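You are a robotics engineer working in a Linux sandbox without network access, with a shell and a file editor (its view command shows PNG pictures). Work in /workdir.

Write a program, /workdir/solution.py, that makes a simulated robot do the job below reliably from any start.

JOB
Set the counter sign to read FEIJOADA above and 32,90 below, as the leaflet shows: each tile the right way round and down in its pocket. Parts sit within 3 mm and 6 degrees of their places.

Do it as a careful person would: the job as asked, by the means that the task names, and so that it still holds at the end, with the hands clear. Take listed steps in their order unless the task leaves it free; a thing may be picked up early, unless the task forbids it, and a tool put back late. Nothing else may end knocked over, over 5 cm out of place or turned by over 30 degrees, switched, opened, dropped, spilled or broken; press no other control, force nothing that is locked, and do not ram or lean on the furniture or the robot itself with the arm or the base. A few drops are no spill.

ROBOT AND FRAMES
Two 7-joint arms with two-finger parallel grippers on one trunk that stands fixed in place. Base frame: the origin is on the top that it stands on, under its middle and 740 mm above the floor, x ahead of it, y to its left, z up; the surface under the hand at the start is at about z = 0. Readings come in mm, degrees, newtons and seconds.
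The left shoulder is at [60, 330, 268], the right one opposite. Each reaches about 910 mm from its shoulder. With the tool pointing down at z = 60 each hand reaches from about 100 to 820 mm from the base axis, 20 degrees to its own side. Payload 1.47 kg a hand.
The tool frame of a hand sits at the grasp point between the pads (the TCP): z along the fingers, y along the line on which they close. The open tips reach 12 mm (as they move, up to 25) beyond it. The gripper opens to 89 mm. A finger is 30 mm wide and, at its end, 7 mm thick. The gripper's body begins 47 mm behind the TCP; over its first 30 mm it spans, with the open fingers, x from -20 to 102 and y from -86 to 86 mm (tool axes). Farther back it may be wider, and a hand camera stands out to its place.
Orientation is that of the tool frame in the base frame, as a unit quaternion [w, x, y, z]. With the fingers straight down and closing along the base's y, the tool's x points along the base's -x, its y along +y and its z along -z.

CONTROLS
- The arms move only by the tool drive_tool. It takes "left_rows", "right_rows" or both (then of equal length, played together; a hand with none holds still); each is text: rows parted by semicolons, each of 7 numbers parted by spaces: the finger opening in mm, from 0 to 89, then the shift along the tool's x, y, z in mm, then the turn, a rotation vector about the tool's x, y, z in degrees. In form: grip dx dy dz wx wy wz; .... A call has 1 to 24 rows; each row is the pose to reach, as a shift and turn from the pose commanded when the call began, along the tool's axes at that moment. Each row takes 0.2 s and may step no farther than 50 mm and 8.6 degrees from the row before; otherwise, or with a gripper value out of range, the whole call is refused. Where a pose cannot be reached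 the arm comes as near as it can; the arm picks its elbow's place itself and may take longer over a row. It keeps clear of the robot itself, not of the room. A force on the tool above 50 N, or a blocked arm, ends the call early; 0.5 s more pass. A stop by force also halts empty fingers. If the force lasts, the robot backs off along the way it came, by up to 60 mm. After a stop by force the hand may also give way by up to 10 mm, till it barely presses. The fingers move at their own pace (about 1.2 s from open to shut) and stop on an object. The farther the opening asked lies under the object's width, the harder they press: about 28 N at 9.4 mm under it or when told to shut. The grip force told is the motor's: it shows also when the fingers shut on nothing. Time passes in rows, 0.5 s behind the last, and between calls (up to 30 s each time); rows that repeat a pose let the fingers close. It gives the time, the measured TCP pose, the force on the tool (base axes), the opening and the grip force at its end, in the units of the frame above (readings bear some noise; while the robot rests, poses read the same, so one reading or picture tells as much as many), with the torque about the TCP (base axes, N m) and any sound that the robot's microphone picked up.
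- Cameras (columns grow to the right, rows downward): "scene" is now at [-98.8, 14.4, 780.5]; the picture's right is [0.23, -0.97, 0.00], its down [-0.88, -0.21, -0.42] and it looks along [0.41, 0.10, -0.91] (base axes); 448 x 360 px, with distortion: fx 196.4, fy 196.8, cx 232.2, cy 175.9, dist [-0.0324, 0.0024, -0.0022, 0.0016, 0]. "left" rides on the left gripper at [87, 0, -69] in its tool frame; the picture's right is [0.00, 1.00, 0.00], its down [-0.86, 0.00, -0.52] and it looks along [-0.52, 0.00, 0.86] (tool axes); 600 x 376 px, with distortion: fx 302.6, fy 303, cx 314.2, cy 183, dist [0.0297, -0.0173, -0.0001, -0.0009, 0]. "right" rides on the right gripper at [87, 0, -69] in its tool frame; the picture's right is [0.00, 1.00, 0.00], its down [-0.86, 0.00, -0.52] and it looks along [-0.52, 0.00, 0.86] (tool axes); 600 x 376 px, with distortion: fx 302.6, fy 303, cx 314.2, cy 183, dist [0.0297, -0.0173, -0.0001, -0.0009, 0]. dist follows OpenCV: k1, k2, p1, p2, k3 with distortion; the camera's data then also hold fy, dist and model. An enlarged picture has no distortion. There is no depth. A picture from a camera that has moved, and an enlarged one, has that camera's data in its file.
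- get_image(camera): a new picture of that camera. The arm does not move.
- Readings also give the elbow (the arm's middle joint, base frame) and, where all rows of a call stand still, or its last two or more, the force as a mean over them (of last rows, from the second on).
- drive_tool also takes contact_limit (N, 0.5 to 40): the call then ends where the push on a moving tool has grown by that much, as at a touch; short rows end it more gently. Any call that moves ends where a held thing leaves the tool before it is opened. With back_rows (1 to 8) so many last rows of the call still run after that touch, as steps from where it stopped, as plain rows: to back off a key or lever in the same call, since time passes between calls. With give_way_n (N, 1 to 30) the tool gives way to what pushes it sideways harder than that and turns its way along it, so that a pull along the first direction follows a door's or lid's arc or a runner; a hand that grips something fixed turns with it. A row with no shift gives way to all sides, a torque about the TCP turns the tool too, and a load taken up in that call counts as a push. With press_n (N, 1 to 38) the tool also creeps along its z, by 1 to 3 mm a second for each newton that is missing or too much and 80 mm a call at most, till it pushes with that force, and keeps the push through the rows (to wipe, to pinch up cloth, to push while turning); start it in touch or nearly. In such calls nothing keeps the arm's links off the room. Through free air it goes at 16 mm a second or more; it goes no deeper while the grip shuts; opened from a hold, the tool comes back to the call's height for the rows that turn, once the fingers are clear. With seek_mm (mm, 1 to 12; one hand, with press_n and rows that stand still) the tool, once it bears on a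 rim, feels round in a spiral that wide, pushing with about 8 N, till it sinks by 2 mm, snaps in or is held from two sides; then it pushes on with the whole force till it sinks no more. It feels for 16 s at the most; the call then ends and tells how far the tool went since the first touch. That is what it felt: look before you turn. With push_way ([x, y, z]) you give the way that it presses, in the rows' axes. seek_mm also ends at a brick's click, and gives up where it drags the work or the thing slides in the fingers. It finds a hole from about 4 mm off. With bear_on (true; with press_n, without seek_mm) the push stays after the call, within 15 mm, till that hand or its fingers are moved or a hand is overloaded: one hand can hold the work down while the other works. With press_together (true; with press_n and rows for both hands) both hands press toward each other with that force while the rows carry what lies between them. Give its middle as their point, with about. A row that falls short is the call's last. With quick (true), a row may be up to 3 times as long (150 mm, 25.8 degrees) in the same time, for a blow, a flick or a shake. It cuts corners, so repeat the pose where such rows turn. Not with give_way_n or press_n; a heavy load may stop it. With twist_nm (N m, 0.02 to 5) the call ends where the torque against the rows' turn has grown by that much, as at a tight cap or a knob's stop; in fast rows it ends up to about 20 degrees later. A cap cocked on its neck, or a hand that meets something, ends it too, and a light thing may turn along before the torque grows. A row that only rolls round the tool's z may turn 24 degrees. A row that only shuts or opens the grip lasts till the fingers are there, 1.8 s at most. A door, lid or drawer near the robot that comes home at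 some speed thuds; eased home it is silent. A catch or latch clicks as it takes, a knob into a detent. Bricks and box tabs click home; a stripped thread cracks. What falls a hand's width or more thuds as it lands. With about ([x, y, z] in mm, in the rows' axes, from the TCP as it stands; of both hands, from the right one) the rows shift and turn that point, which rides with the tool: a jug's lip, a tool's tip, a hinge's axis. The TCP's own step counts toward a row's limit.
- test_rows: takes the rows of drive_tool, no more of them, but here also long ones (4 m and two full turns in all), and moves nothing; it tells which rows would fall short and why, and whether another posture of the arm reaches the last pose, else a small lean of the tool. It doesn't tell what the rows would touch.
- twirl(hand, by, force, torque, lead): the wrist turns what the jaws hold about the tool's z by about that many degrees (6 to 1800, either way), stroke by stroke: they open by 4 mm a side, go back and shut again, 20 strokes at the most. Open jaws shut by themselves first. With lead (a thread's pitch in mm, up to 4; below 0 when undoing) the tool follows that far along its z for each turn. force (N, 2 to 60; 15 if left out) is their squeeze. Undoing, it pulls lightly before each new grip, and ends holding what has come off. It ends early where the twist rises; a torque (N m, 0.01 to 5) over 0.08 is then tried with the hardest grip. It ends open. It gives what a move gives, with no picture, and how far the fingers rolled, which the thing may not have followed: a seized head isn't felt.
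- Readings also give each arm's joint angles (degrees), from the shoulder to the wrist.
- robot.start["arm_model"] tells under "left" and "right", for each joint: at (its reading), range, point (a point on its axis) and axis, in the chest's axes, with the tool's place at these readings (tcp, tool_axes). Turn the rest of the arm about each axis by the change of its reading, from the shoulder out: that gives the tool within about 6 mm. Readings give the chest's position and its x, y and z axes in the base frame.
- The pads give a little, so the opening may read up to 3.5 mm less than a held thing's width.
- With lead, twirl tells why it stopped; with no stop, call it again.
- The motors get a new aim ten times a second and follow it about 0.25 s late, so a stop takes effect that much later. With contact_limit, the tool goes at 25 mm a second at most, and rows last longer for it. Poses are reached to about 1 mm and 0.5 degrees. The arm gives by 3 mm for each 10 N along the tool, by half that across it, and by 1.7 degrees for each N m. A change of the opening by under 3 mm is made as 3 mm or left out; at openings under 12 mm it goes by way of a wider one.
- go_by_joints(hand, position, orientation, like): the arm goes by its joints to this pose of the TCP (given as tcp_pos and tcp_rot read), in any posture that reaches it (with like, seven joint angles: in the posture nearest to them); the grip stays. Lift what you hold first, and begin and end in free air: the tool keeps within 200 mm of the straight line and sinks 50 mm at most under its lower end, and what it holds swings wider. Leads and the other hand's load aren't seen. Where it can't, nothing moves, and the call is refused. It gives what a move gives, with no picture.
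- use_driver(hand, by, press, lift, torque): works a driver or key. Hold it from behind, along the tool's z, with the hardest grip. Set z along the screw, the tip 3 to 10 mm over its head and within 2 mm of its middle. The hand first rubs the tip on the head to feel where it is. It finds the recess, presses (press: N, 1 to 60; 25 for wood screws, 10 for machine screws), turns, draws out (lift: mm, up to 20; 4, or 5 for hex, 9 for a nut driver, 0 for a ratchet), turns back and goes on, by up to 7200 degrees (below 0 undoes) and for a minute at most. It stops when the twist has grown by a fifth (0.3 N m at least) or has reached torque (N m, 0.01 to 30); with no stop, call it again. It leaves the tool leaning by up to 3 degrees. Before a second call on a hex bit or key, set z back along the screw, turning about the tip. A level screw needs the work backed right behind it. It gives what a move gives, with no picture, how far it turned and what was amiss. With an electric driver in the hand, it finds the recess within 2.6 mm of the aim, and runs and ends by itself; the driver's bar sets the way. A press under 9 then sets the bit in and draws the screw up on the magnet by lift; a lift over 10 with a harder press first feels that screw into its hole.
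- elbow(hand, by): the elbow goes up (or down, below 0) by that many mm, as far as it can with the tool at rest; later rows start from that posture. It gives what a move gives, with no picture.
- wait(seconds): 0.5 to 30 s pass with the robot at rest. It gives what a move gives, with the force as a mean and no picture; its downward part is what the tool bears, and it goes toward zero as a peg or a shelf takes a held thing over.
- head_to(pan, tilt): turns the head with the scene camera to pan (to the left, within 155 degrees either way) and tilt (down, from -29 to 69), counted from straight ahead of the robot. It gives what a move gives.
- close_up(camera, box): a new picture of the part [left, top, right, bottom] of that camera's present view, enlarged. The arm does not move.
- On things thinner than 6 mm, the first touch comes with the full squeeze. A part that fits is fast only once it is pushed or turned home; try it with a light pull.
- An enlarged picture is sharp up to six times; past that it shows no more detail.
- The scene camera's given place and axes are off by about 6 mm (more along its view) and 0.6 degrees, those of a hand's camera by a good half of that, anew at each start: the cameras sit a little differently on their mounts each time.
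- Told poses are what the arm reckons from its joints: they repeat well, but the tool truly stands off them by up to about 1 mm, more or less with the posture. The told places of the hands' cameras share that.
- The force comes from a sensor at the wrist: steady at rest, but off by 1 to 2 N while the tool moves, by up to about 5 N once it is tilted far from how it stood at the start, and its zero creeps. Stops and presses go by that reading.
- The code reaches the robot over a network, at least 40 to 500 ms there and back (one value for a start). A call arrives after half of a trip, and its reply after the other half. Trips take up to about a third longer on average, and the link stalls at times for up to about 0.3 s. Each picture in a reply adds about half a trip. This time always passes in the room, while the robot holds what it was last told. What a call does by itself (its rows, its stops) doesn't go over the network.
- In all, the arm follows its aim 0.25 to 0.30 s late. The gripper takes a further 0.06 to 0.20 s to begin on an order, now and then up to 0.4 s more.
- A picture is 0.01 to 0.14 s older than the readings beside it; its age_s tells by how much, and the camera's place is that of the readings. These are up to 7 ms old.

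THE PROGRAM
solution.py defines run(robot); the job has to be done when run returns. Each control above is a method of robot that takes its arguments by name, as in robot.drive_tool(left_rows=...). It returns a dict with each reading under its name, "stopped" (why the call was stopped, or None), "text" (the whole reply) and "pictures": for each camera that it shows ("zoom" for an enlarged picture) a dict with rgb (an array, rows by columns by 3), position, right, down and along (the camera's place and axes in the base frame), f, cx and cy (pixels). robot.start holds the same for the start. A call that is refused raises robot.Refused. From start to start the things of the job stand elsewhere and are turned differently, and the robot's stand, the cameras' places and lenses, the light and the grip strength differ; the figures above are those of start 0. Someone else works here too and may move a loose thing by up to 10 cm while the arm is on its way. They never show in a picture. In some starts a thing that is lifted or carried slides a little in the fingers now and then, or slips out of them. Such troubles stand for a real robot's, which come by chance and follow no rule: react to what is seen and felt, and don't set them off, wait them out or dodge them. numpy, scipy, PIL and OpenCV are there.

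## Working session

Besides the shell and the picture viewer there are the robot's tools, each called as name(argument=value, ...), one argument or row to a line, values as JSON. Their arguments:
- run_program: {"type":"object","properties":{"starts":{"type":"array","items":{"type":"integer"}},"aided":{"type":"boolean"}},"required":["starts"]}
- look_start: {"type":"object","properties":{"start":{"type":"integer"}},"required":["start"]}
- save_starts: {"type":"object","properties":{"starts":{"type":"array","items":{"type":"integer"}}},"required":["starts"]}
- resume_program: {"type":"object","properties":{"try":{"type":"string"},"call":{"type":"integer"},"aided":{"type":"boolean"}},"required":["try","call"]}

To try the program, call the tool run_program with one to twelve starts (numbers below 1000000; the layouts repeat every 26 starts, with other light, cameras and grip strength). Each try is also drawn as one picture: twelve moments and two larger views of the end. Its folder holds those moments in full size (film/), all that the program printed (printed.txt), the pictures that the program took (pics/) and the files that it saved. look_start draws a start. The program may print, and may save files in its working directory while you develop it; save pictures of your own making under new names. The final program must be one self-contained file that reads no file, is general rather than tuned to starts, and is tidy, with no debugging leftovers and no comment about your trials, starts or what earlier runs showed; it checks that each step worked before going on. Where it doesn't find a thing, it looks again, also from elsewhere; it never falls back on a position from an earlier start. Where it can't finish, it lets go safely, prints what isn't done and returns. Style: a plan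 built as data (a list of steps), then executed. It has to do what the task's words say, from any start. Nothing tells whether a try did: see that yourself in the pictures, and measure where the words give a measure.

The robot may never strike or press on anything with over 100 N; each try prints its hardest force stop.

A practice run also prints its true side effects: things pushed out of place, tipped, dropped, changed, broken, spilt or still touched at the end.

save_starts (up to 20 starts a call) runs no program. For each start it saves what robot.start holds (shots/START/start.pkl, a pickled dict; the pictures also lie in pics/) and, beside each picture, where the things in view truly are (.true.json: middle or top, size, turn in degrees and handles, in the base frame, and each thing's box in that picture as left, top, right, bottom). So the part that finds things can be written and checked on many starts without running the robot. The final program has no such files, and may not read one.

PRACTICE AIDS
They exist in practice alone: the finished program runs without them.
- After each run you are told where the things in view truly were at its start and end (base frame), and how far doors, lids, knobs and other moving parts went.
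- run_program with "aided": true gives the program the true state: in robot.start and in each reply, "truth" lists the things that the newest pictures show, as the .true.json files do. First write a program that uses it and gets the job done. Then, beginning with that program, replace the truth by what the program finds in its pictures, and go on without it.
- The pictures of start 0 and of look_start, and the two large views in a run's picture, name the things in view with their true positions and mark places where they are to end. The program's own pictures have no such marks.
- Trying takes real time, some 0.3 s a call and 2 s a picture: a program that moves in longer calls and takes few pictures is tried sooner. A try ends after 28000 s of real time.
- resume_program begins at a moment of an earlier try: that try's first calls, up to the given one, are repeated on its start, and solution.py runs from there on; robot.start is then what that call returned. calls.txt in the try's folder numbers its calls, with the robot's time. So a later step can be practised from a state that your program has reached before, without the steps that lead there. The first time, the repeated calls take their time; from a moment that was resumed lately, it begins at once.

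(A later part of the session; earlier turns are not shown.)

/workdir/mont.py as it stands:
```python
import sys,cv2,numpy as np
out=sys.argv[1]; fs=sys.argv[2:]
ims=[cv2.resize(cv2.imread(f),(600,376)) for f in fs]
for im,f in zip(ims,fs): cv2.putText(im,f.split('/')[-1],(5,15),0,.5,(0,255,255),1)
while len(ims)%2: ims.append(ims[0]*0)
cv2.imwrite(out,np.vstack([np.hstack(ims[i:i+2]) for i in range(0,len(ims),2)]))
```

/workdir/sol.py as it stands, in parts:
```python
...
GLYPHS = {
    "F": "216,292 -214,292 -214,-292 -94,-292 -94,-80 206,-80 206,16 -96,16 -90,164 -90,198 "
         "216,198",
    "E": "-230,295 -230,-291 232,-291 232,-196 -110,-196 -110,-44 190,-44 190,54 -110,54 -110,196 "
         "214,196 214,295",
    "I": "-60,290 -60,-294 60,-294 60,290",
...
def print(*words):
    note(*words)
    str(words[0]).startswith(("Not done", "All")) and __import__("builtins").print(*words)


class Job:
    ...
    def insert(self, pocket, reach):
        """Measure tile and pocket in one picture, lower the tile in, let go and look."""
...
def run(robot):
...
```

run_program(
  starts=[64,65,66,67,68,69,70,71,72,73,74,75],
)

```text
start 64: the program ran to its end; ended at 764 s after 407 calls; force stops 0; side effects: none; picture: runs/033_start64/film.png
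truly, at the start (base frame, mm): letter f tile middle [491.0, -152.0, 9.0], turned -1.0 degrees; letter e tile middle [150.0, -71.0, 9.0], turned 43.0 degrees; letter i tile middle [412.0, 394.0, 9.0], turned -149.0 degrees; letter j tile middle [342.0, 308.0, 9.0], turned -9.0 degrees; letter o tile middle [339.0, -218.0, 9.0], turned -166.0 degrees; letter a tile middle [220.0, 334.0, 9.0], turned 99.0 degrees; letter d tile middle [359.0, -383.0, 9.0], turned -112.0 degrees; letter a tile middle [259.0, -220.0, 9.0], turned 68.0 degrees; figure three tile middle [62.0, 245.0, 9.0], turned 1.0 degrees; figure two tile middle [442.0, -213.0, 9.0], turned -10.0 degrees; figure nine tile middle [176.0, -177.0, 9.0], turned -74.0 degrees; figure zero tile middle [406.0, 482.0, 9.0], turned 9.0 degrees; sign leaflet middle [607.0, 143.0, 133.0], turned -99.0 degrees; counter sign middle [306.0, 50.0, 36.0], turned -90.0 degrees; letter r tile middle [420.0, 300.0, 9.0], turned -93.0 degrees; figure five tile middle [335.0, 380.0, 9.0], turned -83.0 degrees
truly, at the end (base frame, mm): letter f tile middle [326.0, 190.0, 56.0], turned -90.0 degrees; letter e tile middle [327.0, 150.0, 57.0], turned -90.0 degrees; letter i tile middle [326.0, 109.0, 56.0], turned 90.0 degrees; letter j tile middle [326.0, 70.0, 56.0], turned -90.0 degrees; letter o tile middle [326.0, 29.0, 56.0], turned -90.0 degrees; letter a tile middle [326.0, -91.0, 57.0], turned -90.0 degrees; letter d tile middle [327.0, -50.0, 57.0], turned -90.0 degrees; letter a tile middle [326.0, -11.0, 56.0], turned -90.0 degrees; figure three tile middle [257.0, 90.0, 38.0], turned -90.0 degrees; figure two tile middle [257.0, 49.0, 38.0], turned -90.0 degrees; figure nine tile middle [257.0, -6.0, 38.0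], turned -90.0 degrees; figure zero tile middle [257.0, -46.0, 38.0], turned -90.0 degrees
All tiles are set.

start 65: the program ran to its end; ended at 711 s after 432 calls; force stops 0; side effects: none; picture: runs/033_start65/film.png
truly, at the start (base frame, mm): letter f tile middle [492.0, -315.0, 9.0], turned 164.0 degrees; letter e tile middle [237.0, -195.0, 9.0], turned 79.0 degrees; letter i tile middle [556.0, 312.0, 9.0], turned 50.0 degrees; letter j tile middle [278.0, 281.0, 9.0], turned -30.0 degrees; letter o tile middle [367.0, -205.0, 9.0], turned 118.0 degrees; letter a tile middle [194.0, 329.0, 9.0], turned -1.0 degrees; letter d tile middle [350.0, -446.0, 9.0], turned 117.0 degrees; letter a tile middle [278.0, -348.0, 9.0], turned -85.0 degrees; figure three tile middle [97.0, 157.0, 9.0], turned 38.0 degrees; figure two tile middle [401.0, -287.0, 9.0], turned -12.0 degrees; figure nine tile middle [173.0, -311.0, 9.0], turned 157.0 degrees; figure zero tile middle [397.0, 443.0, 9.0], turned -80.0 degrees; sign leaflet middle [569.0, -2.0, 133.0], turned -84.0 degrees; counter sign middle [306.0, 50.0, 36.0], turned -90.0 degrees; letter r tile middle [420.0, 300.0, 9.0], turned -93.0 degrees
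truly, at the end (base frame, mm): letter f tile middle [327.0, 189.0, 57.0], turned -90.0 degrees; letter e tile middle [326.0, 150.0, 56.0], turned -90.0 degrees; letter i tile middle [327.0, 109.0, 57.0], turned -90.0 degrees; letter j tile middle [326.0, 70.0, 56.0], turned -90.0 degrees; letter o tile middle [327.0, 30.0, 57.0], turned -90.0 degrees; letter a tile middle [327.0, -11.0, 57.0], turned -90.0 degrees; letter d tile middle [326.0, -50.0, 56.0], turned -90.0 degrees; letter a tile middle [327.0, -90.0, 57.0], turned -90.0 degrees; figure three tile middle [257.0, 89.0, 38.0], turned -90.0 degrees; figure two tile middle [257.0, 50.0, 38.0], turned -90.0 degrees; figure nine tile middle [257.0, -6.0, 38.0], turned -90.0 degrees; figure zero tile middle [257.0, -46.0, 38.0], turned -90.0 degrees
All tiles are set.

start 66: the program ran to its end; ended at 581 s after 366 calls; force stops 0; side effects: none; picture: runs/033_start66/film.png
truly, at the start (base frame, mm): letter f tile middle [367.0, -129.0, 9.0], turned 141.0 degrees; letter e tile middle [98.0, -16.0, 9.0], turned 105.0 degrees; letter i tile middle [402.0, 599.0, 9.0], turned -108.0 degrees; letter j tile middle [324.0, 520.0, 9.0], turned 177.0 degrees; letter o tile middle [308.0, -28.0, 9.0], turned 52.0 degrees; letter d tile middle [453.0, -255.0, 9.0], turned 127.0 degrees; letter a tile middle [346.0, -231.0, 9.0], turned -125.0 degrees; figure two tile middle [377.0, 11.0, 9.0], turned -79.0 degrees; figure nine tile middle [224.0, -97.0, 9.0], turned 100.0 degrees; figure zero tile middle [232.0, 731.0, 9.0], turned 146.0 degrees; counter sign middle [306.0, 250.0, 36.0], turned -90.0 degrees; sign leaflet middle [571.0, 157.0, 133.0], turned -102.0 degrees; letter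 r tile middle [420.0, 500.0, 9.0], turned -93.0 degrees
truly, at the end (base frame, mm): letter f tile middle [327.0, 390.0, 57.0], turned -90.0 degrees; letter e tile middle [326.0, 350.0, 56.0], turned -90.0 degrees; letter i tile middle [326.0, 310.0, 56.0], turned -90.0 degrees; letter j tile middle [326.0, 270.0, 56.0], turned -90.0 degrees; letter o tile middle [327.0, 230.0, 57.0], turned -90.0 degrees; letter a tile middle [326.0, 190.0, 56.0], turned -90.0 degrees; letter d tile middle [326.0, 150.0, 56.0], turned -90.0 degrees; letter a tile middle [327.0, 110.0, 57.0], turned -90.0 degrees; figure three tile middle [257.0, 290.0, 38.0], turned -90.0 degrees; figure two tile middle [257.0, 250.0, 38.0], turned -90.0 degrees; figure nine tile middle [258.0, 194.0, 38.0], turned -90.0 degrees; figure zero tile middle [257.0, 154.0, 38.0], turned 90.0 degrees
All tiles are set.

start 67: the program ran to its end; ended at 749 s after 447 calls; force stops 0; side effects: none; picture: runs/033_start67/film.png
truly, at the start (base frame, mm): letter f tile middle [536.0, -282.0, 9.0], turned 94.0 degrees; letter e tile middle [182.0, -177.0, 9.0], turned -57.0 degrees; letter i tile middle [488.0, 465.0, 9.0], turned -122.0 degrees; letter j tile middle [347.0, 309.0, 9.0], turned -121.0 degrees; letter o tile middle [482.0, -145.0, 9.0], turned -106.0 degrees; letter d tile middle [298.0, -341.0, 9.0], turned -2.0 degrees; letter a tile middle [226.0, -337.0, 9.0], turned -49.0 degrees; figure three tile middle [164.0, 196.0, 9.0], turned 121.0 degrees; figure two tile middle [298.0, -172.0, 9.0], turned -15.0 degrees; figure nine tile middle [130.0, -257.0, 9.0], turned 7.0 degrees; figure zero tile middle [355.0, 488.0, 9.0], turned -84.0 degrees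; counter sign middle [306.0, 50.0, 36.0], turned -90.0 degrees; sign leaflet middle [577.0, 166.0, 133.0], turned -89.0 degrees; letter r tile middle [420.0, 300.0, 9.0], turned -93.0 degrees
truly, at the end (base frame, mm): letter f tile middle [327.0, 190.0, 57.0], turned -90.0 degrees; letter e tile middle [327.0, 150.0, 57.0], turned -90.0 degrees; letter i tile middle [326.0, 109.0, 57.0], turned -90.0 degrees; letter j tile middle [326.0, 70.0, 56.0], turned -90.0 degrees; letter o tile middle [326.0, 30.0, 56.0], turned -90.0 degrees; letter a tile middle [327.0, -90.0, 57.0], turned -90.0 degrees; letter d tile middle [326.0, -50.0, 56.0], turned -90.0 degrees; letter a tile middle [327.0, -10.0, 57.0], turned -90.0 degrees; figure three tile middle [257.0, 90.0, 38.0], turned -90.0 degrees; figure two tile middle [257.0, 50.0, 38.0], turned -90.0 degrees; figure nine tile middle [257.0, -6.0, 38.0], turned -90.0 degrees; figure zero tile middle [257.0, -46.0, 38.0], turned -90.0 degrees
All tiles are set.

start 68: the program ran to its end; ended at 677 s after 406 calls; force stops 0; side effects: none; picture: runs/033_start68/film.png
truly, at the start (base frame, mm): letter f tile middle [408.0, -266.0, 9.0], turned -8.0 degrees; letter e tile middle [295.0, -188.0, 9.0], turned 58.0 degrees; letter i tile middle [418.0, 368.0, 9.0], turned 106.0 degrees; letter j tile middle [321.0, 309.0, 9.0], turned 97.0 degrees; letter o tile middle [441.0, -99.0, 9.0], turned -34.0 degrees; letter a tile middle [261.0, 352.0, 9.0], turned -180.0 degrees; letter d tile middle [458.0, -333.0, 9.0], turned -115.0 degrees; letter a tile middle [279.0, -425.0, 9.0], turned 137.0 degrees; figure three tile middle [157.0, 223.0, 9.0], turned 118.0 degrees; figure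 two tile middle [257.0, -314.0, 9.0], turned 79.0 degrees; figure nine tile middle [163.0, -224.0, 9.0], turned -106.0 degrees; figure zero tile middle [391.0, 500.0, 9.0], turned -92.0 degrees; counter sign middle [306.0, 50.0, 36.0], turned -90.0 degrees; sign leaflet middle [597.0, 38.0, 133.0], turned -95.0 degrees
truly, at the end (base frame, mm): letter f tile middle [326.0, 190.0, 56.0], turned -90.0 degrees; letter e tile middle [326.0, 150.0, 56.0], turned -90.0 degrees; letter i tile middle [326.0, 110.0, 56.0], turned 90.0 degrees; letter j tile middle [327.0, 70.0, 57.0], turned -90.0 degrees; letter o tile middle [327.0, 30.0, 57.0], turned 90.0 degrees; letter a tile middle [326.0, -90.0, 57.0], turned -90.0 degrees; letter d tile middle [326.0, -50.0, 56.0], turned -90.0 degrees; letter a tile middle [327.0, -10.0, 57.0], turned -90.0 degrees; figure three tile middle [257.0, 90.0, 38.0], turned -90.0 degrees; figure two tile middle [257.0, 50.0, 38.0], turned -90.0 degrees; figure nine tile middle [257.0, -6.0, 38.0], turned -90.0 degrees; figure zero tile middle [257.0, -46.0, 38.0], turned -90.0 degrees
All tiles are set.

start 69: the program ran to its end; ended at 640 s after 398 calls; force stops 0; side effects: none; picture: runs/033_start69/film.png
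truly, at the start (base frame, mm): letter f tile middle [428.0, -170.0, 9.0], turned 129.0 degrees; letter e tile middle [299.0, -88.0, 9.0], turned -105.0 degrees; letter i tile middle [556.0, 506.0, 9.0], turned -134.0 degrees; letter j tile middle [294.0, 375.0, 9.0], turned 71.0 degrees; letter o tile middle [467.0, -71.0, 9.0], turned -2.0 degrees; letter a tile middle [248.0, 447.0, 9.0], turned -88.0 degrees; letter d tile middle [412.0, -314.0, 9.0], turned 61.0 degrees; letter a tile middle [177.0, -307.0, 9.0], turned 165.0 degrees; figure three tile middle [162.0, 401.0, 9.0], turned -77.0 degrees; figure two tile middle [237.0, -189.0, 9.0], turned 39.0 degrees; figure nine tile middle [171.0, -222.0, 9.0], turned -148.0 degrees; figure zero tile middle [301.0, 641.0, 9.0], turned -58.0 degrees; counter sign middle [306.0, 150.0, 36.0], turned -90.0 degrees; sign leaflet middle [590.0, 187.0, 133.0], turned -92.0 degrees; letter r tile middle [420.0, 400.0, 9.0], turned -93.0 degrees
truly, at the end (base frame, mm): letter f tile middle [326.0, 290.0, 56.0], turned -90.0 degrees; letter e tile middle [327.0, 250.0, 57.0], turned -90.0 degrees; letter i tile middle [327.0, 210.0, 57.0], turned -90.0 degrees; letter j tile middle [327.0, 169.0, 57.0], turned -90.0 degrees; letter o tile middle [327.0, 130.0, 57.0], turned -90.0 degrees; letter a tile middle [326.0, 89.0, 56.0], turned -90.0 degrees; letter d tile middle [326.0, 49.0, 56.0], turned -90.0 degrees; letter a tile middle [327.0, 10.0, 57.0], turned -90.0 degrees; figure three tile middle [257.0, 190.0, 38.0], turned -90.0 degrees; figure two tile middle [257.0, 150.0, 38.0], turned -90.0 degrees; figure nine tile middle [258.0, 94.0, 38.0], turned -90.0 degrees; figure zero tile middle [257.0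, 54.0, 38.0], turned -90.0 degrees
All tiles are set.

start 70: the program ran to its end; ended at 752 s after 443 calls; force stops 0; side effects: none; picture: runs/033_start70/film.png
truly, at the start (base frame, mm): letter f tile middle [359.0, -130.0, 9.0], turned 142.0 degrees; letter e tile middle [100.0, -134.0, 9.0], turned -61.0 degrees; letter i tile middle [367.0, 461.0, 9.0], turned 43.0 degrees; letter j tile middle [266.0, 393.0, 9.0], turned -131.0 degrees; letter o tile middle [214.0, -98.0, 9.0], turned 159.0 degrees; letter d tile middle [339.0, -306.0, 9.0], turned -37.0 degrees; letter a tile middle [218.0, -335.0, 9.0], turned -87.0 degrees; figure three tile middle [187.0, 392.0, 9.0], turned -116.0 degrees; figure two tile middle [267.0, -239.0, 9.0], turned -138.0 degrees; figure nine tile middle [182.0, -270.0, 9.0], turned 155.0 degrees; figure zero tile middle [294.0, 577.0, 9.0], turned -15.0 degrees; sign leaflet middle [551.0, 87.0, 133.0], turned -78.0 degrees; counter sign middle [256.0, 150.0, 36.0], turned -90.0 degrees; letter r tile middle [370.0, 400.0, 9.0], turned -93.0 degrees; figure five tile middle [285.0, 480.0, 9.0], turned -83.0 degrees
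truly, at the end (base frame, mm): letter f tile middle [277.0, 290.0, 57.0], turned -90.0 degrees; letter e tile middle [277.0, 250.0, 57.0], turned -90.0 degrees; letter i tile middle [276.0, 210.0, 56.0], turned -90.0 degrees; letter j tile middle [277.0, 170.0, 57.0], turned -90.0 degrees; letter o tile middle [276.0, 130.0, 56.0], turned 90.0 degrees; letter a tile middle [277.0, 90.0, 57.0], turned -90.0 degrees; letter d tile middle [276.0, 50.0, 56.0], turned -90.0 degrees; letter a tile middle [276.0, 10.0, 56.0], turned -90.0 degrees; figure three tile middle [207.0, 190.0, 38.0], turned -90.0 degrees; figure two tile middle [207.0, 150.0, 38.0], turned -90.0 degrees; figure nine tile middle [207.0, 94.0, 38.0], turned -90.0 degrees; figure zero tile middle [207.0, 54.0, 38.0], turned -90.0 degrees
All tiles are set.

start 71: the program ran to its end; ended at 591 s after 370 calls; force stops 0; side effects: none; picture: runs/033_start71/film.png
truly, at the start (base frame, mm): letter f tile middle [449.0, -230.0, 9.0], turned 153.0 degrees; letter e tile middle [148.0, -2.0, 9.0], turned 1.0 degrees; letter i tile middle [494.0, 528.0, 9.0], turned 5.0 degrees; letter j tile middle [337.0, 401.0, 9.0], turned -168.0 degrees; letter o tile middle [426.0, -77.0, 9.0], turned 75.0 degrees; letter d tile middle [315.0, -284.0, 9.0], turned -129.0 degrees; letter a tile middle [111.0, -205.0, 9.0], turned 86.0 degrees; figure three tile middle [169.0, 381.0, 9.0], turned -108.0 degrees; figure two tile middle [316.0, -78.0, 9.0], turned 5.0 degrees; figure nine tile middle [168.0, -73.0, 9.0], turned 172.0 degrees; figure zero tile middle [501.0, 616.0, 9.0], turned 102.0 degrees; counter sign middle [306.0, 150.0, 36.0], turned -90.0 degrees; sign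 leaflet middle [585.0, 202.0, 133.0], turned -91.0 degrees; letter r tile middle [420.0, 400.0, 9.0], turned -93.0 degrees
truly, at the end (base frame, mm): letter f tile middle [326.0, 290.0, 57.0], turned -90.0 degrees; letter e tile middle [327.0, 250.0, 57.0], turned -90.0 degrees; letter i tile middle [327.0, 210.0, 57.0], turned -90.0 degrees; letter j tile middle [327.0, 170.0, 57.0], turned -90.0 degrees; letter o tile middle [327.0, 130.0, 57.0], turned 90.0 degrees; letter a tile middle [326.0, 10.0, 56.0], turned -90.0 degrees; letter d tile middle [327.0, 49.0, 57.0], turned -90.0 degrees; letter a tile middle [326.0, 90.0, 57.0], turned -90.0 degrees; figure three tile middle [257.0, 190.0, 38.0], turned -90.0 degrees; figure two tile middle [257.0, 149.0, 38.0], turned -90.0 degrees; figure nine tile middle [257.0, 93.0, 38.0], turned -90.0 degrees; figure zero tile middle [257.0, 54.0, 38.0], turned 90.0 degrees
All tiles are set.

start 72: the program ran to its end; ended at 1002 s after 536 calls; force stops 0; side effects: none; picture: runs/033_start72/film.png
truly, at the start (base frame, mm): letter f tile middle [486.0, 6.0, 9.0], turned -32.0 degrees; letter e tile middle [11.0, 233.0, 9.0], turned -32.0 degrees; letter i tile middle [455.0, 673.0, 9.0], turned -102.0 degrees; letter j tile middle [284.0, 525.0, 9.0], turned -101.0 degrees; letter o tile middle [230.0, 35.0, 9.0], turned -171.0 degrees; letter a tile middle [135.0, 613.0, 9.0], turned -156.0 degrees; letter d tile middle [352.0, -85.0, 9.0], turned -13.0 degrees; letter a tile middle [219.0, -87.0, 9.0], turned 26.0 degrees; figure three tile middle [64.0, 430.0, 9.0], turned -72.0 degrees; figure two tile middle [166.0, 9.0, 9.0], turned 34.0 degrees; figure nine tile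 middle [31.0, 88.0, 9.0], turned -45.0 degrees; figure zero tile middle [375.0, 632.0, 9.0], turned -64.0 degrees; sign leaflet middle [526.0, 280.0, 133.0], turned -105.0 degrees; letter p tile middle [200.0, 710.0, 9.0], turned -100.0 degrees; figure five tile middle [285.0, 630.0, 9.0], turned -83.0 degrees; counter sign middle [256.0, 300.0, 36.0], turned -90.0 degrees
truly, at the end (base frame, mm): letter f tile middle [276.0, 440.0, 56.0], turned -90.0 degrees; letter e tile middle [276.0, 400.0, 56.0], turned -90.0 degrees; letter i tile middle [276.0, 360.0, 56.0], turned -90.0 degrees; letter j tile middle [276.0, 320.0, 57.0], turned -90.0 degrees; letter o tile middle [277.0, 280.0, 57.0], turned 90.0 degrees; letter a tile middle [276.0, 240.0, 56.0], turned -90.0 degrees; letter d tile middle [276.0, 200.0, 56.0], turned -90.0 degrees; letter a tile middle [276.0, 160.0, 56.0], turned -90.0 degrees; figure three tile middle [207.0, 340.0, 38.0], turned -90.0 degrees; figure two tile middle [207.0, 300.0, 38.0], turned -90.0 degrees; figure nine tile middle [207.0, 244.0, 38.0], turned -90.0 degrees; figure zero tile middle [207.0, 204.0, 38.0], turned 90.0 degrees
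All tiles are set.

start 73: the program ran to its end; ended at 648 s after 385 calls; force stops 0; side effects: none; picture: runs/033_start73/film.png
truly, at the start (base frame, mm): letter f tile middle [436.0, 52.0, 9.0], turned -81.0 degrees; letter e tile middle [170.0, 140.0, 9.0], turned -61.0 degrees; letter i tile middle [406.0, 633.0, 9.0], turned 72.0 degrees; letter j tile middle [301.0, 506.0, 9.0], turned 126.0 degrees; letter o tile middle [267.0, 26.0, 9.0], turned -128.0 degrees; letter d tile middle [371.0, -230.0, 9.0], turned 72.0 degrees; letter a tile middle [277.0, -136.0, 9.0], turned -31.0 degrees; figure three tile middle [184.0, 482.0, 9.0], turned -52.0 degrees; figure two tile middle [382.0, -114.0, 9.0], turned -16.0 degrees; figure nine tile middle [124.0, 40.0, 9.0], turned 99.0 degrees; figure zero tile middle [417.0, 696.0, 9.0], turned -112.0 degrees; letter p tile middle [250.0, 660.0, 9.0], turned -100.0 degrees; figure five tile middle [335.0, 580.0, 9.0], turned -83.0 degrees; letter r tile middle [420.0, 500.0, 9.0], turned -93.0 degrees; counter sign middle [306.0, 250.0, 36.0], turned -90.0 degrees
truly, at the end (base frame, mm): letter f tile middle [326.0, 390.0, 56.0], turned -90.0 degrees; letter e tile middle [326.0, 350.0, 56.0], turned -90.0 degrees; letter i tile middle [326.0, 310.0, 56.0], turned 90.0 degrees; letter j tile middle [326.0, 270.0, 56.0], turned -90.0 degrees; letter o tile middle [326.0, 230.0, 56.0], turned -90.0 degrees; letter a tile middle [326.0, 110.0, 57.0], turned -90.0 degrees; letter d tile middle [326.0, 150.0, 56.0], turned -90.0 degrees; letter a tile middle [326.0, 190.0, 56.0], turned -90.0 degrees; figure three tile middle [257.0, 290.0, 38.0], turned -90.0 degrees; figure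 two tile middle [257.0, 250.0, 38.0], turned -90.0 degrees; figure nine tile middle [257.0, 194.0, 38.0], turned -90.0 degrees; figure zero tile middle [257.0, 154.0, 38.0], turned 90.0 degrees
All tiles are set.

start 74: the program ran to its end; ended at 562 s after 355 calls; force stops 0; side effects: none; picture: runs/033_start74/film.png
truly, at the start (base frame, mm): letter f tile middle [429.0, -31.0, 9.0], turned 68.0 degrees; letter e tile middle [205.0, -77.0, 9.0], turned -17.0 degrees; letter i tile middle [415.0, 606.0, 9.0], turned -48.0 degrees; letter j tile middle [256.0, 496.0, 9.0], turned 159.0 degrees; letter o tile middle [335.0, -8.0, 9.0], turned -162.0 degrees; letter d tile middle [344.0, -280.0, 9.0], turned -8.0 degrees; letter a tile middle [208.0, -217.0, 9.0], turned -58.0 degrees; figure two tile middle [458.0, -94.0, 9.0], turned 83.0 degrees; figure nine tile middle [285.0, -84.0, 9.0], turned -85.0 degrees; figure zero tile middle [347.0, 712.0, 9.0], turned -165.0 degrees; sign leaflet middle [576.0, 237.0, 133.0], turned -91.0 degrees; counter sign middle [306.0, 250.0, 36.0], turned -90.0 degrees; letter r tile middle [420.0, 500.0, 9.0], turned -93.0 degrees; figure five tile middle [335.0, 580.0, 9.0], turned -83.0 degrees
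truly, at the end (base frame, mm): letter f tile middle [326.0, 389.0, 56.0], turned -90.0 degrees; letter e tile middle [326.0, 349.0, 56.0], turned -90.0 degrees; letter i tile middle [327.0, 310.0, 57.0], turned -90.0 degrees; letter j tile middle [326.0, 269.0, 56.0], turned -90.0 degrees; letter o tile middle [326.0, 229.0, 56.0], turned -90.0 degrees; letter a tile middle [327.0, 190.0, 57.0], turned -90.0 degrees; letter d tile middle [327.0, 150.0, 57.0], turned -90.0 degrees; letter a tile middle [326.0, 110.0, 56.0], turned -90.0 degrees; figure three tile middle [257.0, 290.0, 38.0], turned -90.0 degrees; figure two tile middle [257.0, 250.0, 38.0], turned -90.0 degrees; figure nine tile middle [257.0, 194.0, 38.0], turned -90.0 degrees; figure zero tile middle [257.0, 154.0, 38.0], turned -90.0 degrees
All tiles are set.

start 75: the program ran to its end; ended at 895 s after 503 calls; force stops 0; side effects: none; picture: runs/033_start75/film.png
truly, at the start (base frame, mm): letter f tile middle [446.0, -209.0, 9.0], turned 174.0 degrees; letter e tile middle [105.0, -51.0, 9.0], turned 106.0 degrees; letter i tile middle [612.0, 426.0, 9.0], turned 65.0 degrees; letter j tile middle [308.0, 344.0, 9.0], turned -83.0 degrees; letter o tile middle [449.0, -123.0, 9.0], turned -150.0 degrees; letter a tile middle [195.0, 435.0, 9.0], turned 155.0 degrees; letter d tile middle [283.0, -384.0, 9.0], turned 16.0 degrees; letter a tile middle [161.0, -351.0, 9.0], turned 154.0 degrees; figure three tile middle [167.0, 305.0, 9.0], turned -115.0 degrees; figure two tile middle [252.0, -137.0, 9.0], turned -139.0 degrees; figure nine tile middle [355.0, -276.0, 9.0], turned 101.0 degrees; figure zero tile middle [331.0, 526.0, 9.0], turned 67.0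 degrees; counter sign middle [306.0, 100.0, 36.0], turned -90.0 degrees; sign leaflet middle [580.0, 152.0, 133.0], turned -92.0 degrees; letter r tile middle [420.0, 350.0, 9.0], turned -93.0 degrees
truly, at the end (base frame, mm): letter f tile middle [327.0, 240.0, 57.0], turned -90.0 degrees; letter e tile middle [326.0, 200.0, 56.0], turned -90.0 degrees; letter i tile middle [327.0, 160.0, 57.0], turned -90.0 degrees; letter j tile middle [327.0, 120.0, 57.0], turned -90.0 degrees; letter o tile middle [327.0, 80.0, 57.0], turned -90.0 degrees; letter a tile middle [326.0, 40.0, 56.0], turned -90.0 degrees; letter d tile middle [327.0, 0.0, 57.0], turned -90.0 degrees; letter a tile middle [326.0, -40.0, 56.0], turned -90.0 degrees; figure three tile middle [257.0, 140.0, 38.0], turned -90.0 degrees; figure two tile middle [257.0, 100.0, 38.0], turned -90.0 degrees; figure nine tile middle [257.0, 43.0, 38.0], turned -90.0 degrees; figure zero tile middle [257.0, 4.0, 38.0], turned 90.0 degrees
All tiles are set.
```

```bash
cd /workdir && for s in $(seq 64 75); do echo "== $s: $(grep -v '^  \|^calib\|^END\|^All' runs/033_start$s/log.txt | cut -c1-90 | tr '\n' '|') $(grep -c 'STOP' runs/033_start$s/log.txt) $(grep -c 'move:' runs/033_start$s/log.txt) downs $(grep -c '   down' runs/033_start$s/log.txt)"; done; python3 - <<'E'
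import sys; sys.path.insert(0,'/workdir')
from sol import *
from builtins import print
for g in "IO0":
    rings=[np.array([p.split(',') for p in r.split()],float)/20 for r in GLYPHS[g].split('|')]
    print(g,[(r.min(0).round(2).tolist(),r.max(0).round(2).tolist()) for r in rings])
E
```

```text
== 64: the left arm found no clear way|the right arm found no clear way| 0 8 downs 25
== 65: set the I: the tile does not sit in its pocket|set the O: the fingers did not get hold of the tile| 0 0 downs 31
== 66:  0 0 downs 25
== 67: the left arm found no clear way|set the A: the tile was not felt where it had been seen| 0 6 downs 27
== 68: the left arm found no clear way|set the I: the I slipped out of the fingers|set the I: the tile does not lie well in the fingers|set the I: the tile does not sit in its pocket| 1 4 downs 22
== 69: set the A: the fingers did not get hold of the tile| 0 0 downs 25
== 70: set the E: the fingers did not get hold of the tile|set the E: the left arm found no clear way|set the A: the arm can't go in this way|set the A: the arm can't go in this way| 0 4 downs 23
== 71: set the J: the J slipped out of the fingers| 1 0 downs 22
== 72: set the F: the fingers did not get hold of the tile|set the F: the tile needs another grasp|set the E: the E slipped out of the fingers|set the E: the fingers did not get hold of the tile|set the 3: the arm can't go in this way| 1 0 downs 20
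== 73: set the E: the tile needs another grasp|set the I: the I slipped out of the fingers|set the I: the I slipped out of the fingers| 2 0 downs 20
== 74: the left arm found no clear way|the right arm found no clear way| 0 0 downs 21
== 75: the left arm found no clear way|the left arm found no clear way|set the I: the tile did not go down into its pocket| 0 0 downs 33
I [([-3.0, -14.7], [3.0, 14.5])]
O [([-11.65, -14.65], [11.65, 14.65]), ([-6.8, -9.9], [6.8, 10.0])]
0 [([-9.75, -14.65], [9.75, 14.65]), ([-4.2, -9.95], [4.0, 9.95])]
```

```bash
cd /workdir && f(){ grep -v "   pic" runs/033_start$1/log.txt | grep -B$3 -A$4 "$2" | cut -c1-190; echo ----; }; f 65 "does not sit" 9 5; f 68 "I slipped" 3 24; f 75 "did not go down" 20 7; f 67 "not felt" 4 5; f 64 "no clear way" 3 0
```

```text
   seated E [ 1.  -0.4 -1.2  0.1 -1.2 -0.1] 0.98
  take I left [556. 312.  18.] cost 0 42.0 0 [  2.  14.  -0. 121.  -0.  45.  52.]
   in False [-0.1  0.3 -0.3  0.1 -0.2  0.1]
  insert 13 [ 46. -30.   2. 161. -16.  39. -31.]
   held I [-0.77  0.07 -0.2  -0.01 -0.01 -0.01] [0.95 0.87] 1.0
   sign [ 0.88  0.72 -0.28  0.28] 90
   down [0. 0.] [-0. -0.] 0.0
   seated I [-1.5 -0.  -2.9 -0.3 -5.1  0.9] 1.0
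   saw [('I', 325.0, 112.0, 62.0, 1.0)]
set the I: the tile does not sit in its pocket
  take I right [325. 112.  62.] cost 71 42.0 11 [ 65.   2.  -2. 131. -15.  35. -18.]
   seated I [ 0.2 -0.4 -0.8  0.2 -0.3  0. ] 0.99
  take J right [279. 281.  18.] cost 0 42.0 0 [ 70.  42.   0.  77.   0.  61. -80.]
   in False [-0.2  0.1  0.2  0.1  0.2  0.1]
  insert 14 [ 65.   1.  -1. 131. -20.  42. -12.]
----
   sign [ 0.13 -0.13 -0.17  0.07] 92
   STOPPED drive_tool 234.4 stopped in row 7 (left hand): the held thing left the tool; the commanded pose is now the measured one
   SLIP [[0.01, -0.97, 0.26, 312.3], [-1.0, -0.0, 0.02, 108.3], [-0.02, -0.26, -0.97, 111.6]] 234.4
set the I: the I slipped out of the fingers
   search I [300. 110.  80.] 1057 True
   saw [('I', 240.0, 105.0, 54.0, 1.0)]
  take I left [240. 105.  54.] cost 0 42.0 27 [ 64. -40.   3. 169. -20.  46. -14.]
   seated I [-6.  -1.1  0.1  0.1  0.1 -0.3] 0.54
   saw [('I', 240.0, 106.0, 46.0, 1.0)]
   in False [-0.2 -0.7  0.3 -0.1 -0.2  0.2]
  insert 13 [ 46. -30.   2. 161. -16.  39. -31.]
   held I [ 1.4   0.01  3.11 -0.02  0.91 -0.02] [0.94 0.96] 1.0
set the I: the tile does not lie well in the fingers
  lay [130.  10.  18.] [  77.  -14.   -0.  155.    1.   41. -148.]
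   held I [ 0.05 -0.02 -0.24 -0.01  0.34 -0.  ] [0.96 0.97] 1.0
   in False [-0.1  0.5 -0.9  0.  -0.3 -0.2]
  take I left [130.  10.  18.] cost 19 42.0 16 [  73.   -4.   -0.  141.    8.   56. -158.]
   in False [-0.2  0.7 -0.2  0.1 -0.   0.2]
  insert 20 [ 39. -40.   1. 172.   6.  28. -57.]
   held I [-0.94  0.03 -0.3  -0.01 -0.12 -0.01] [0.97 0.97] 0.97
   sign [-0.51  0.07  0.2  -0.04] 106
   down [0. 0.] [-0.3  0.5] 3.2
   down [-0.5  0. ] [-0.1 -0.5] 0.1
   seated I [-0.6 -0.3 -3.6  0.3 -9.3  0.1] 1.0
   saw [('I', 325.0, 111.0, 62.0, 0.9)]
set the I: the tile does not sit in its pocket
  take I left [325. 111.  62.] cost 47 42.0 15 [ 43. -37.   0. 169. -11.  33. 141.]
   seated I [ 1.3 -0.5 -1.3  0.2  0.2  0.1] 1.0
----
   in False [-0.2 -0.2  0.1  0.2  0.1  0.1]
  insert 16 [ 48. -26.   3. 156. -25.  55. -23.]
   held I [ 4.37 -0.49 -2.12  0.04 -1.03 -0.03] [0.76 0.78] -0.97
   sign [ 0.76  0.01  0.1  -0.01] 82
   down [0. 0.] [ 0.2 -0.2] 2.9
   down [-0.2 -0.5] [-0.2 -0.7] 3.1
   down [0.8 0. ] [0.6 0.3] 2.9
   down [-0.2  0.5] [-0.2  0.8] 2.9
   down [-0.8  0.2] [-0.9  0.4] 2.9
   down [0.  0.5] [0.2 0.6] 3.1
   down [-1.  -0.5] [-1.2 -0.2] 2.9
   down [-0.2  0. ] [0. 0.] 2.9
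   down [-1.  1.] [-1.3  0.7] 2.9
   down [-0.8 -0.2] [-0.8 -0.9] 3.0
   down [ 0.5 -1. ] [ 0.2 -0.5] 3.2
   down [-0.2  0.5] [-0.1  0.6] 3.0
   down [-0.8 -0.2] [-0.8 -0.2] 2.9
   down [-0.8  0.5] [-0.8  0.5] 2.9
   locate [305.69274192 101.22654498 -90.19117171] [305.69274192  99.22654498 -90.19117171] 0.8921848989301348
   sign [-0.81  0.24  0.09  0.09] 153
set the I: the tile did not go down into its pocket
  insert 16 [ 48. -27.   3. 156. -24.  54. -23.]
   held I [-2.04  0.3   1.01  0.03  0.34 -0.03] [0.79 0.81] -0.97
   sign [ 0.83 -0.48 -0.39 -0.11] 90
   down [0. 0.] [0.7 0.4] 4.6
   down [-0.8  0. ] [-2.  -0.5] 3.6
   down [-1.  -0.8] [ 0.4 -0.4] 4.5
   down [-1.2  0.2] [-2.4  0.8] 3.0
----
   down [-0.8 -0.5] [-0.3 -0.6] 0.1
   seated O [-0.6 -0.5 -1.7  0.1  0.1 -0. ] 0.99
  drag A left [143. 391.  18.] [ 19. 108.   0.] 57 [-50. -26.  38. 161.   2.  78. 158.]
   in False [-0.  -0.3  0.3  0.1  0.2  0. ]
set the A: the tile was not felt where it had been seen
  take A right [ 228. -337.   18.] cost 19 42.0 33 [ -15.  -43.   -1.  172.    9.   64. -151.]
   in False [-0.  -0.5  0.5 -0.2  0.3 -0. ]
  insert 7 [ 50. -21.   2. 159.  -5.  21. -35.]
   held A [ 1.05  0.23 -0.44  0.08 -0.45 -0.15] [0.96 0.96] -0.97
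   sign [ 0.15  0.38  0.02 -0.27] 93
----
   move: go_by_joints was refused: it found no way there; n [ 60. -27.  17. 121.  -6.  96.  41.] [ 66.  24.  35.  91. -20.  89. 165.]
   move: go_by_joints was refused: it found no way there; n [ 65. -35.   0. 135.   0.  80.  41.] [ 66.  24.  35.  91. -20.  89. 165.]
   move: go_by_joints was refused: it found no way there; n [ 65. -35.   0. 135.   0.  80. 165.] [ 66.  24.  35.  91. -20.  89. 165.]
the left arm found no clear way
--
   move: go_by_joints was refused: it found no way there; n [  54.   20.   11.  116.   66.   62. -128.] [  82.   26.    0.  101.    9.   73. -159.]
   move: go_by_joints was refused: it found no way there; n [  52.    8.   12.  109.   60.   73. -112.] [  82.   26.    0.  101.    9.   73. -159.]
   move: go_by_joints was refused: it found no way there; n [ 50.   5.  12.  93.  57.  84. -96.] [  82.   26.    0.  101.    9.   73. -159.]
the right arm found no clear way
----
```

```bash
cd /workdir && grep -v "   pic" runs/033_start75/log.txt | grep -A22 "did not go down" | tail -16 | cut -c1-150; python3 - <<'E'
import glob
def picat(r,pat):
    F=sorted(glob.glob(f'runs/{r}/pics/*.png'),key=lambda f:int(f.split('/')[-1].split('_')[0]))[3:]; n=-1; out=[]
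    for l in open(f'runs/{r}/log.txt'):
        if l.startswith('   pic'): n+=1
        if l.startswith(pat): out.append(F[n])
    return out
import subprocess
fs=picat('033_start75','   held I')+picat('033_start68','   seated I')[-2:]
print(fs); subprocess.run(['python3','mont.py','view/m.png']+fs)
E
grep -h "held" runs/033_*/log.txt | awk '{print $2}' | sort | uniq -c | tr '\n' ' '; grep -h "held" runs/033_*/log.txt | grep " \[0\.[5-7][0-9]* *0\.[5-7]" | cut -c1-100
```

```text
   down [-1.2  0.2] [-2.4  0.8] 3.0
   down [-1.8  0.5] [-2.9  1.1] -1.0
   seated I [-0.8  0.6 -1.7 -0.3  0.6  0.4] 0.99
  take J left [308. 344.  18.] cost 0 42.0 15 [ -3. -35.  -0. 170.  -0.  46.  92.]
   in False [-0.3 -0.4 -0.  -0.2 -0.   0. ]
  insert 13 [ 44. -32.   2. 163. -15.  40. 147.]
   held J [ 0.02 -0.17 -0.09  0.03  0.3  -0.03] [0.93 0.93] -1.0
   sign [-0.84  0.14 -0.31  0.05] 103
   down [0. 0.] [0.3 0.5] -0.2
   seated J [ 1.   0.  -2.1  0.5  2.3  0.3] 0.98
  take O left [ 449. -122.   18.] cost 0 42.0 0 [  49.   31.   -0.   95.    0.   54. -101.]
   in False [-0.  -0.3 -0.  -0.1 -0.  -0.1]
  insert 13 [ 49. -24.   2. 157. -17.  39. -26.]
   held O [-0.42 -0.19 -0.36 -0.01  0.01 -0.  ] [0.95 0.95] 1.0
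   sign [ 0.48 -0.11 -0.08  0.  ] 120
   down [0. 0.] [-0.4  0.2] -0.1
['runs/033_start75/pics/211_left.png', 'runs/033_start75/pics/251_left.png', 'runs/033_start68/pics/444_left.png', 'runs/033_start68/pics/447_left.png']
     12 0      13 2      12 3      12 9      25 A      12 D      16 E      12 F      16 I      12 J      12 O       4 drive_tool       1 go_by_joints    held I [ 4.37 -0.49 -2.12  0.04 -1.03 -0.03] [0.76 0.78] -0.97
```

View /workdir/view/m.png

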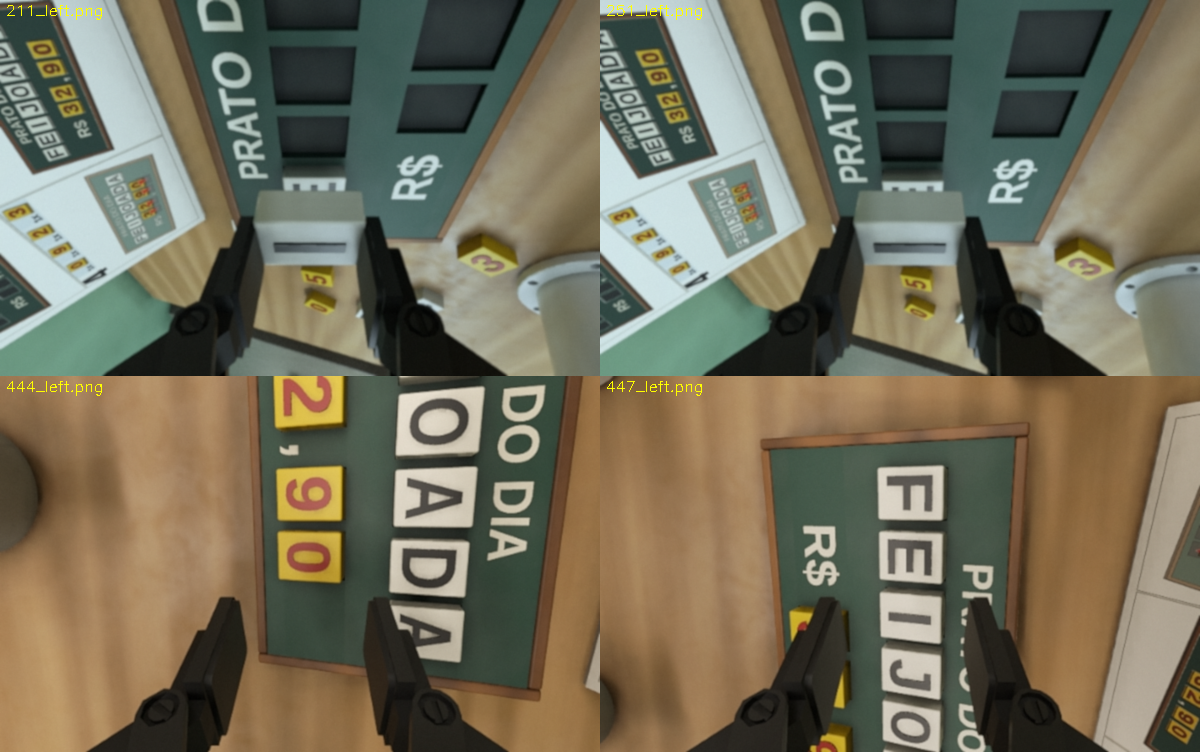

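```bash
cd /workdir && cat t_held.py t_lib.py; sed -n '/^def settle/,/^def [a-z_]*(/p;/^def share_met/,/^def [a-z_]*(/p;/^def edge_off/,/^def /p' src/p2_vision.py; grep -n "^def \|^class \|    def " src/p2_vision.py | head -30; sed -n '/def showing/,/^def /p' src/p2_vision.py
```

```text
from sol import *
import json,glob,sys
from PIL import Image
np.set_printoptions(precision=2,suppress=True,linewidth=160)
M={'left':np.array([0.67,3.84,1.4,-0.26,-0.24,-0.04]),'right':np.array([3.83,3.83,.75,.09,.31,.02])}
def load(f,M=M):
    d=json.load(open(f[:-3]+'json')); d['rgb']=np.array(Image.open(f).convert('RGB')); h=f.split('_')[-1][:-4]
    return Picture(d,h,M.get(h,np.zeros(6)))
def files(r): return sorted(glob.glob(f'runs/{r}/pics/*t.png'),key=lambda f:int(f.split('/')[-1].split('_')[0]))[2:]
if __name__=='__main__':
    rd=Reader(); G=[g for g in list_grasps() if g.seats and g.cost==0]; res={}
    F=files('011_start16')
    for f in F[6::2]:
        p=load(f); tool=p.told@inv(CAMERA)
        for names in ('FEIJOAD','3290'):
            sc=rd.scores(p,names,np.array([tool@g.load for g in G])); i,j=np.unravel_index(sc.argmax(),sc.shape)
            if sc.max()>.5:
                g=names[j]; pose=tool@G[i].load; q=rd.fit(p,g,pose,(3,1,3,.3,10,.3)); s=as_six(inv(pose)@q)*[1-2*i,1,1,1,1-2*i,1]
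                if rd.score(p,g,q)>0: res.setdefault(g,[]).append(np.r_[s[[0,2,4]],rd.score(p,g,q)])
    for g,r in res.items(): r=np.array(r); print(' ',g,len(r),'x z pitch score',np.median(r,0),r.std(0),r[:,3].min().round(2))
    P=[load(f) for f in F[:6]]
    for ps in (P[:3],P[3:]):
        print([find_leaflet([p],np.array([605,30,-92.]),[((24,24,6),(3,3,1.5))]) for p in ps], find_leaflet(ps,np.array([605,30,-92.]),[((24,24,6),(3,3,1.5))]))
        for p in ps:
            f,m=fit_sign(p,on_table([306,50,-90])@FACE,range(12),(6,6,6,1,1,1)); print(as_six(inv(on_table([306,50,-90])@FACE)@f),len(m))
from t_held import *
import re,os
def logof(r):
    f=f'runs/{r}/log.txt'
    return open(f if os.path.exists(f) else f'runs/{r}/printed.txt').read()
def calib(r):
    t=logof(r); M={h:np.array(m.split(),float) for h,m in re.findall(r'calibrated (\w+) \[[^\]]*\] \[([^\]]*)\]',t)}
    return M,np.array(re.findall(r'calibrated \w+ \[([^\]]*)\]',t)[-1].split(),float)
def pic(r,n):
    return load(glob.glob(f'runs/{r}/pics/{n:03d}_*t.png')[0],calib(r)[0])
def share_met(picture, image, pose, edges, slack=0.3):
    """The share of a model's edges that the image shows at their places."""
    off = misses(picture, inv(picture.pose) @ pose, find_marks(picture, image, pose, edges, 1.5))
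    return (abs(off) < slack + slack / picture.sharpness(pose[:3, 3])).sum() / len(edges[0])


def settle(picture, image, pose, edges, spread, reaches):
def settle(picture, image, pose, edges, spread, reaches):
    """Move a pose, within a spread for each of its six freedoms, till its edges fit."""
    spread = np.asarray(spread, float)
    free, six, to_camera = spread > 0, np.zeros(6), inv(picture.pose) @ pose
    noise = 0.1 + 0.3 / picture.sharpness(pose[:3, 3])
    for reach in reaches:
        marks = find_marks(picture, image, pose @ nudge(six), edges, reach)
        if len(marks) < 8:
            break

        def errors(values):
            six[free] = values
            off = misses(picture, to_camera @ nudge(six), marks) / noise
            return np.r_[off / (1 + off * off / 4) ** 0.25, values / spread[free]]

        six[free] = least_squares(errors, six[free], max_nfev=12, xtol=1e-3).x
    return pose @ nudge(six)


def fit_sign(picture, face, pockets, spread):
8:class Picture:
11:    def __init__(self, data, camera, mount):
21:    def showing(self, glyph):
25:    def against_table(self, glyph):
29:    def pixels(self, local):
44:    def project(self, pose, points):
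47:    def shows(self, points, border):
51:    def sharpness(self, point):
54:    def facing(self, pose):
60:def sample(image, pixels):
66:def likeness(picture, image, poses, points, patterns, prepare=None):
81:def best_place(picture, image, model, around, searches):
91:def matches(picture, image, plane, half, template, angles):
109:def sign_model(filled):
118:def find_sign(picture, around, halves, filled=()):
132:def find_leaflet(picture, sign_place):
146:def find_wall(picture, leaflet_place):
155:def edges_of(rings, step):
168:def find_marks(picture, image, pose, edges, reach):
194:def misses(picture, seen_from_camera, marks):
200:def share_met(picture, image, pose, edges, slack=0.3):
206:def settle(picture, image, pose, edges, spread, reaches):
216:        def errors(values):
225:def fit_sign(picture, face, pockets, spread):
237:def fit_mount(views, sign):
242:    def errors(values):
252:class Reader:
260:    def __init__(self):
274:    def without_shadows(self, faces):
279:    def scores(self, picture, glyphs, poses):
    def showing(self, glyph):
        """The image in which a character stands out best from its tile."""
        return self.yellow if glyph.isdigit() else self.green

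    def against_table(self, glyph):
        """The image in which this character's tile stands out best from the table."""
        return self.yellow if glyph.isdigit() else self.blue

    def pixels(self, local):
        """Pixels of points in the camera's axes; far off the picture for what it can't see."""
        data = self.data
        depth = np.maximum(local[..., 2], 1.0)
        x, y = local[..., 0] / depth, local[..., 1] / depth
        r2 = x * x + y * y
        k1, k2, p1, p2, k3 = (float(k) for k in data.get("dist", (0, 0, 0, 0, 0)))
        gain = 1 + r2 * (k1 + r2 * (k2 + r2 * k3))
        u = x * gain + 2 * p1 * x * y + p2 * (r2 + 2 * x * x)
        v = y * gain + 2 * p2 * x * y + p1 * (r2 + 2 * y * y)
        pixels = np.stack([data["f"] * u + data["cx"],
                           data.get("fy", data["f"]) * v + data["cy"]], -1)
        pixels[(r2 > 3) | (depth <= 1)] = -1e4
        return pixels

    def project(self, pose, points):
        return self.pixels(apply((inv(self.pose) @ pose).astype(points.dtype), points))

    def shows(self, points, border):
        pixels = self.project(np.eye(4), points)
        return ((pixels > border) & (pixels + border < self.green.shape[::-1])).all(1)

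    def sharpness(self, point):
        return self.data["f"] / norm(point - self.pose[:3, 3])

    def facing(self, pose):
        """How squarely a face is turned to the camera, from -1 to 1."""
        eye = apply(inv(pose), self.pose[:3, 3])
        return eye[2] / norm(eye)


def sample(image, pixels):
```

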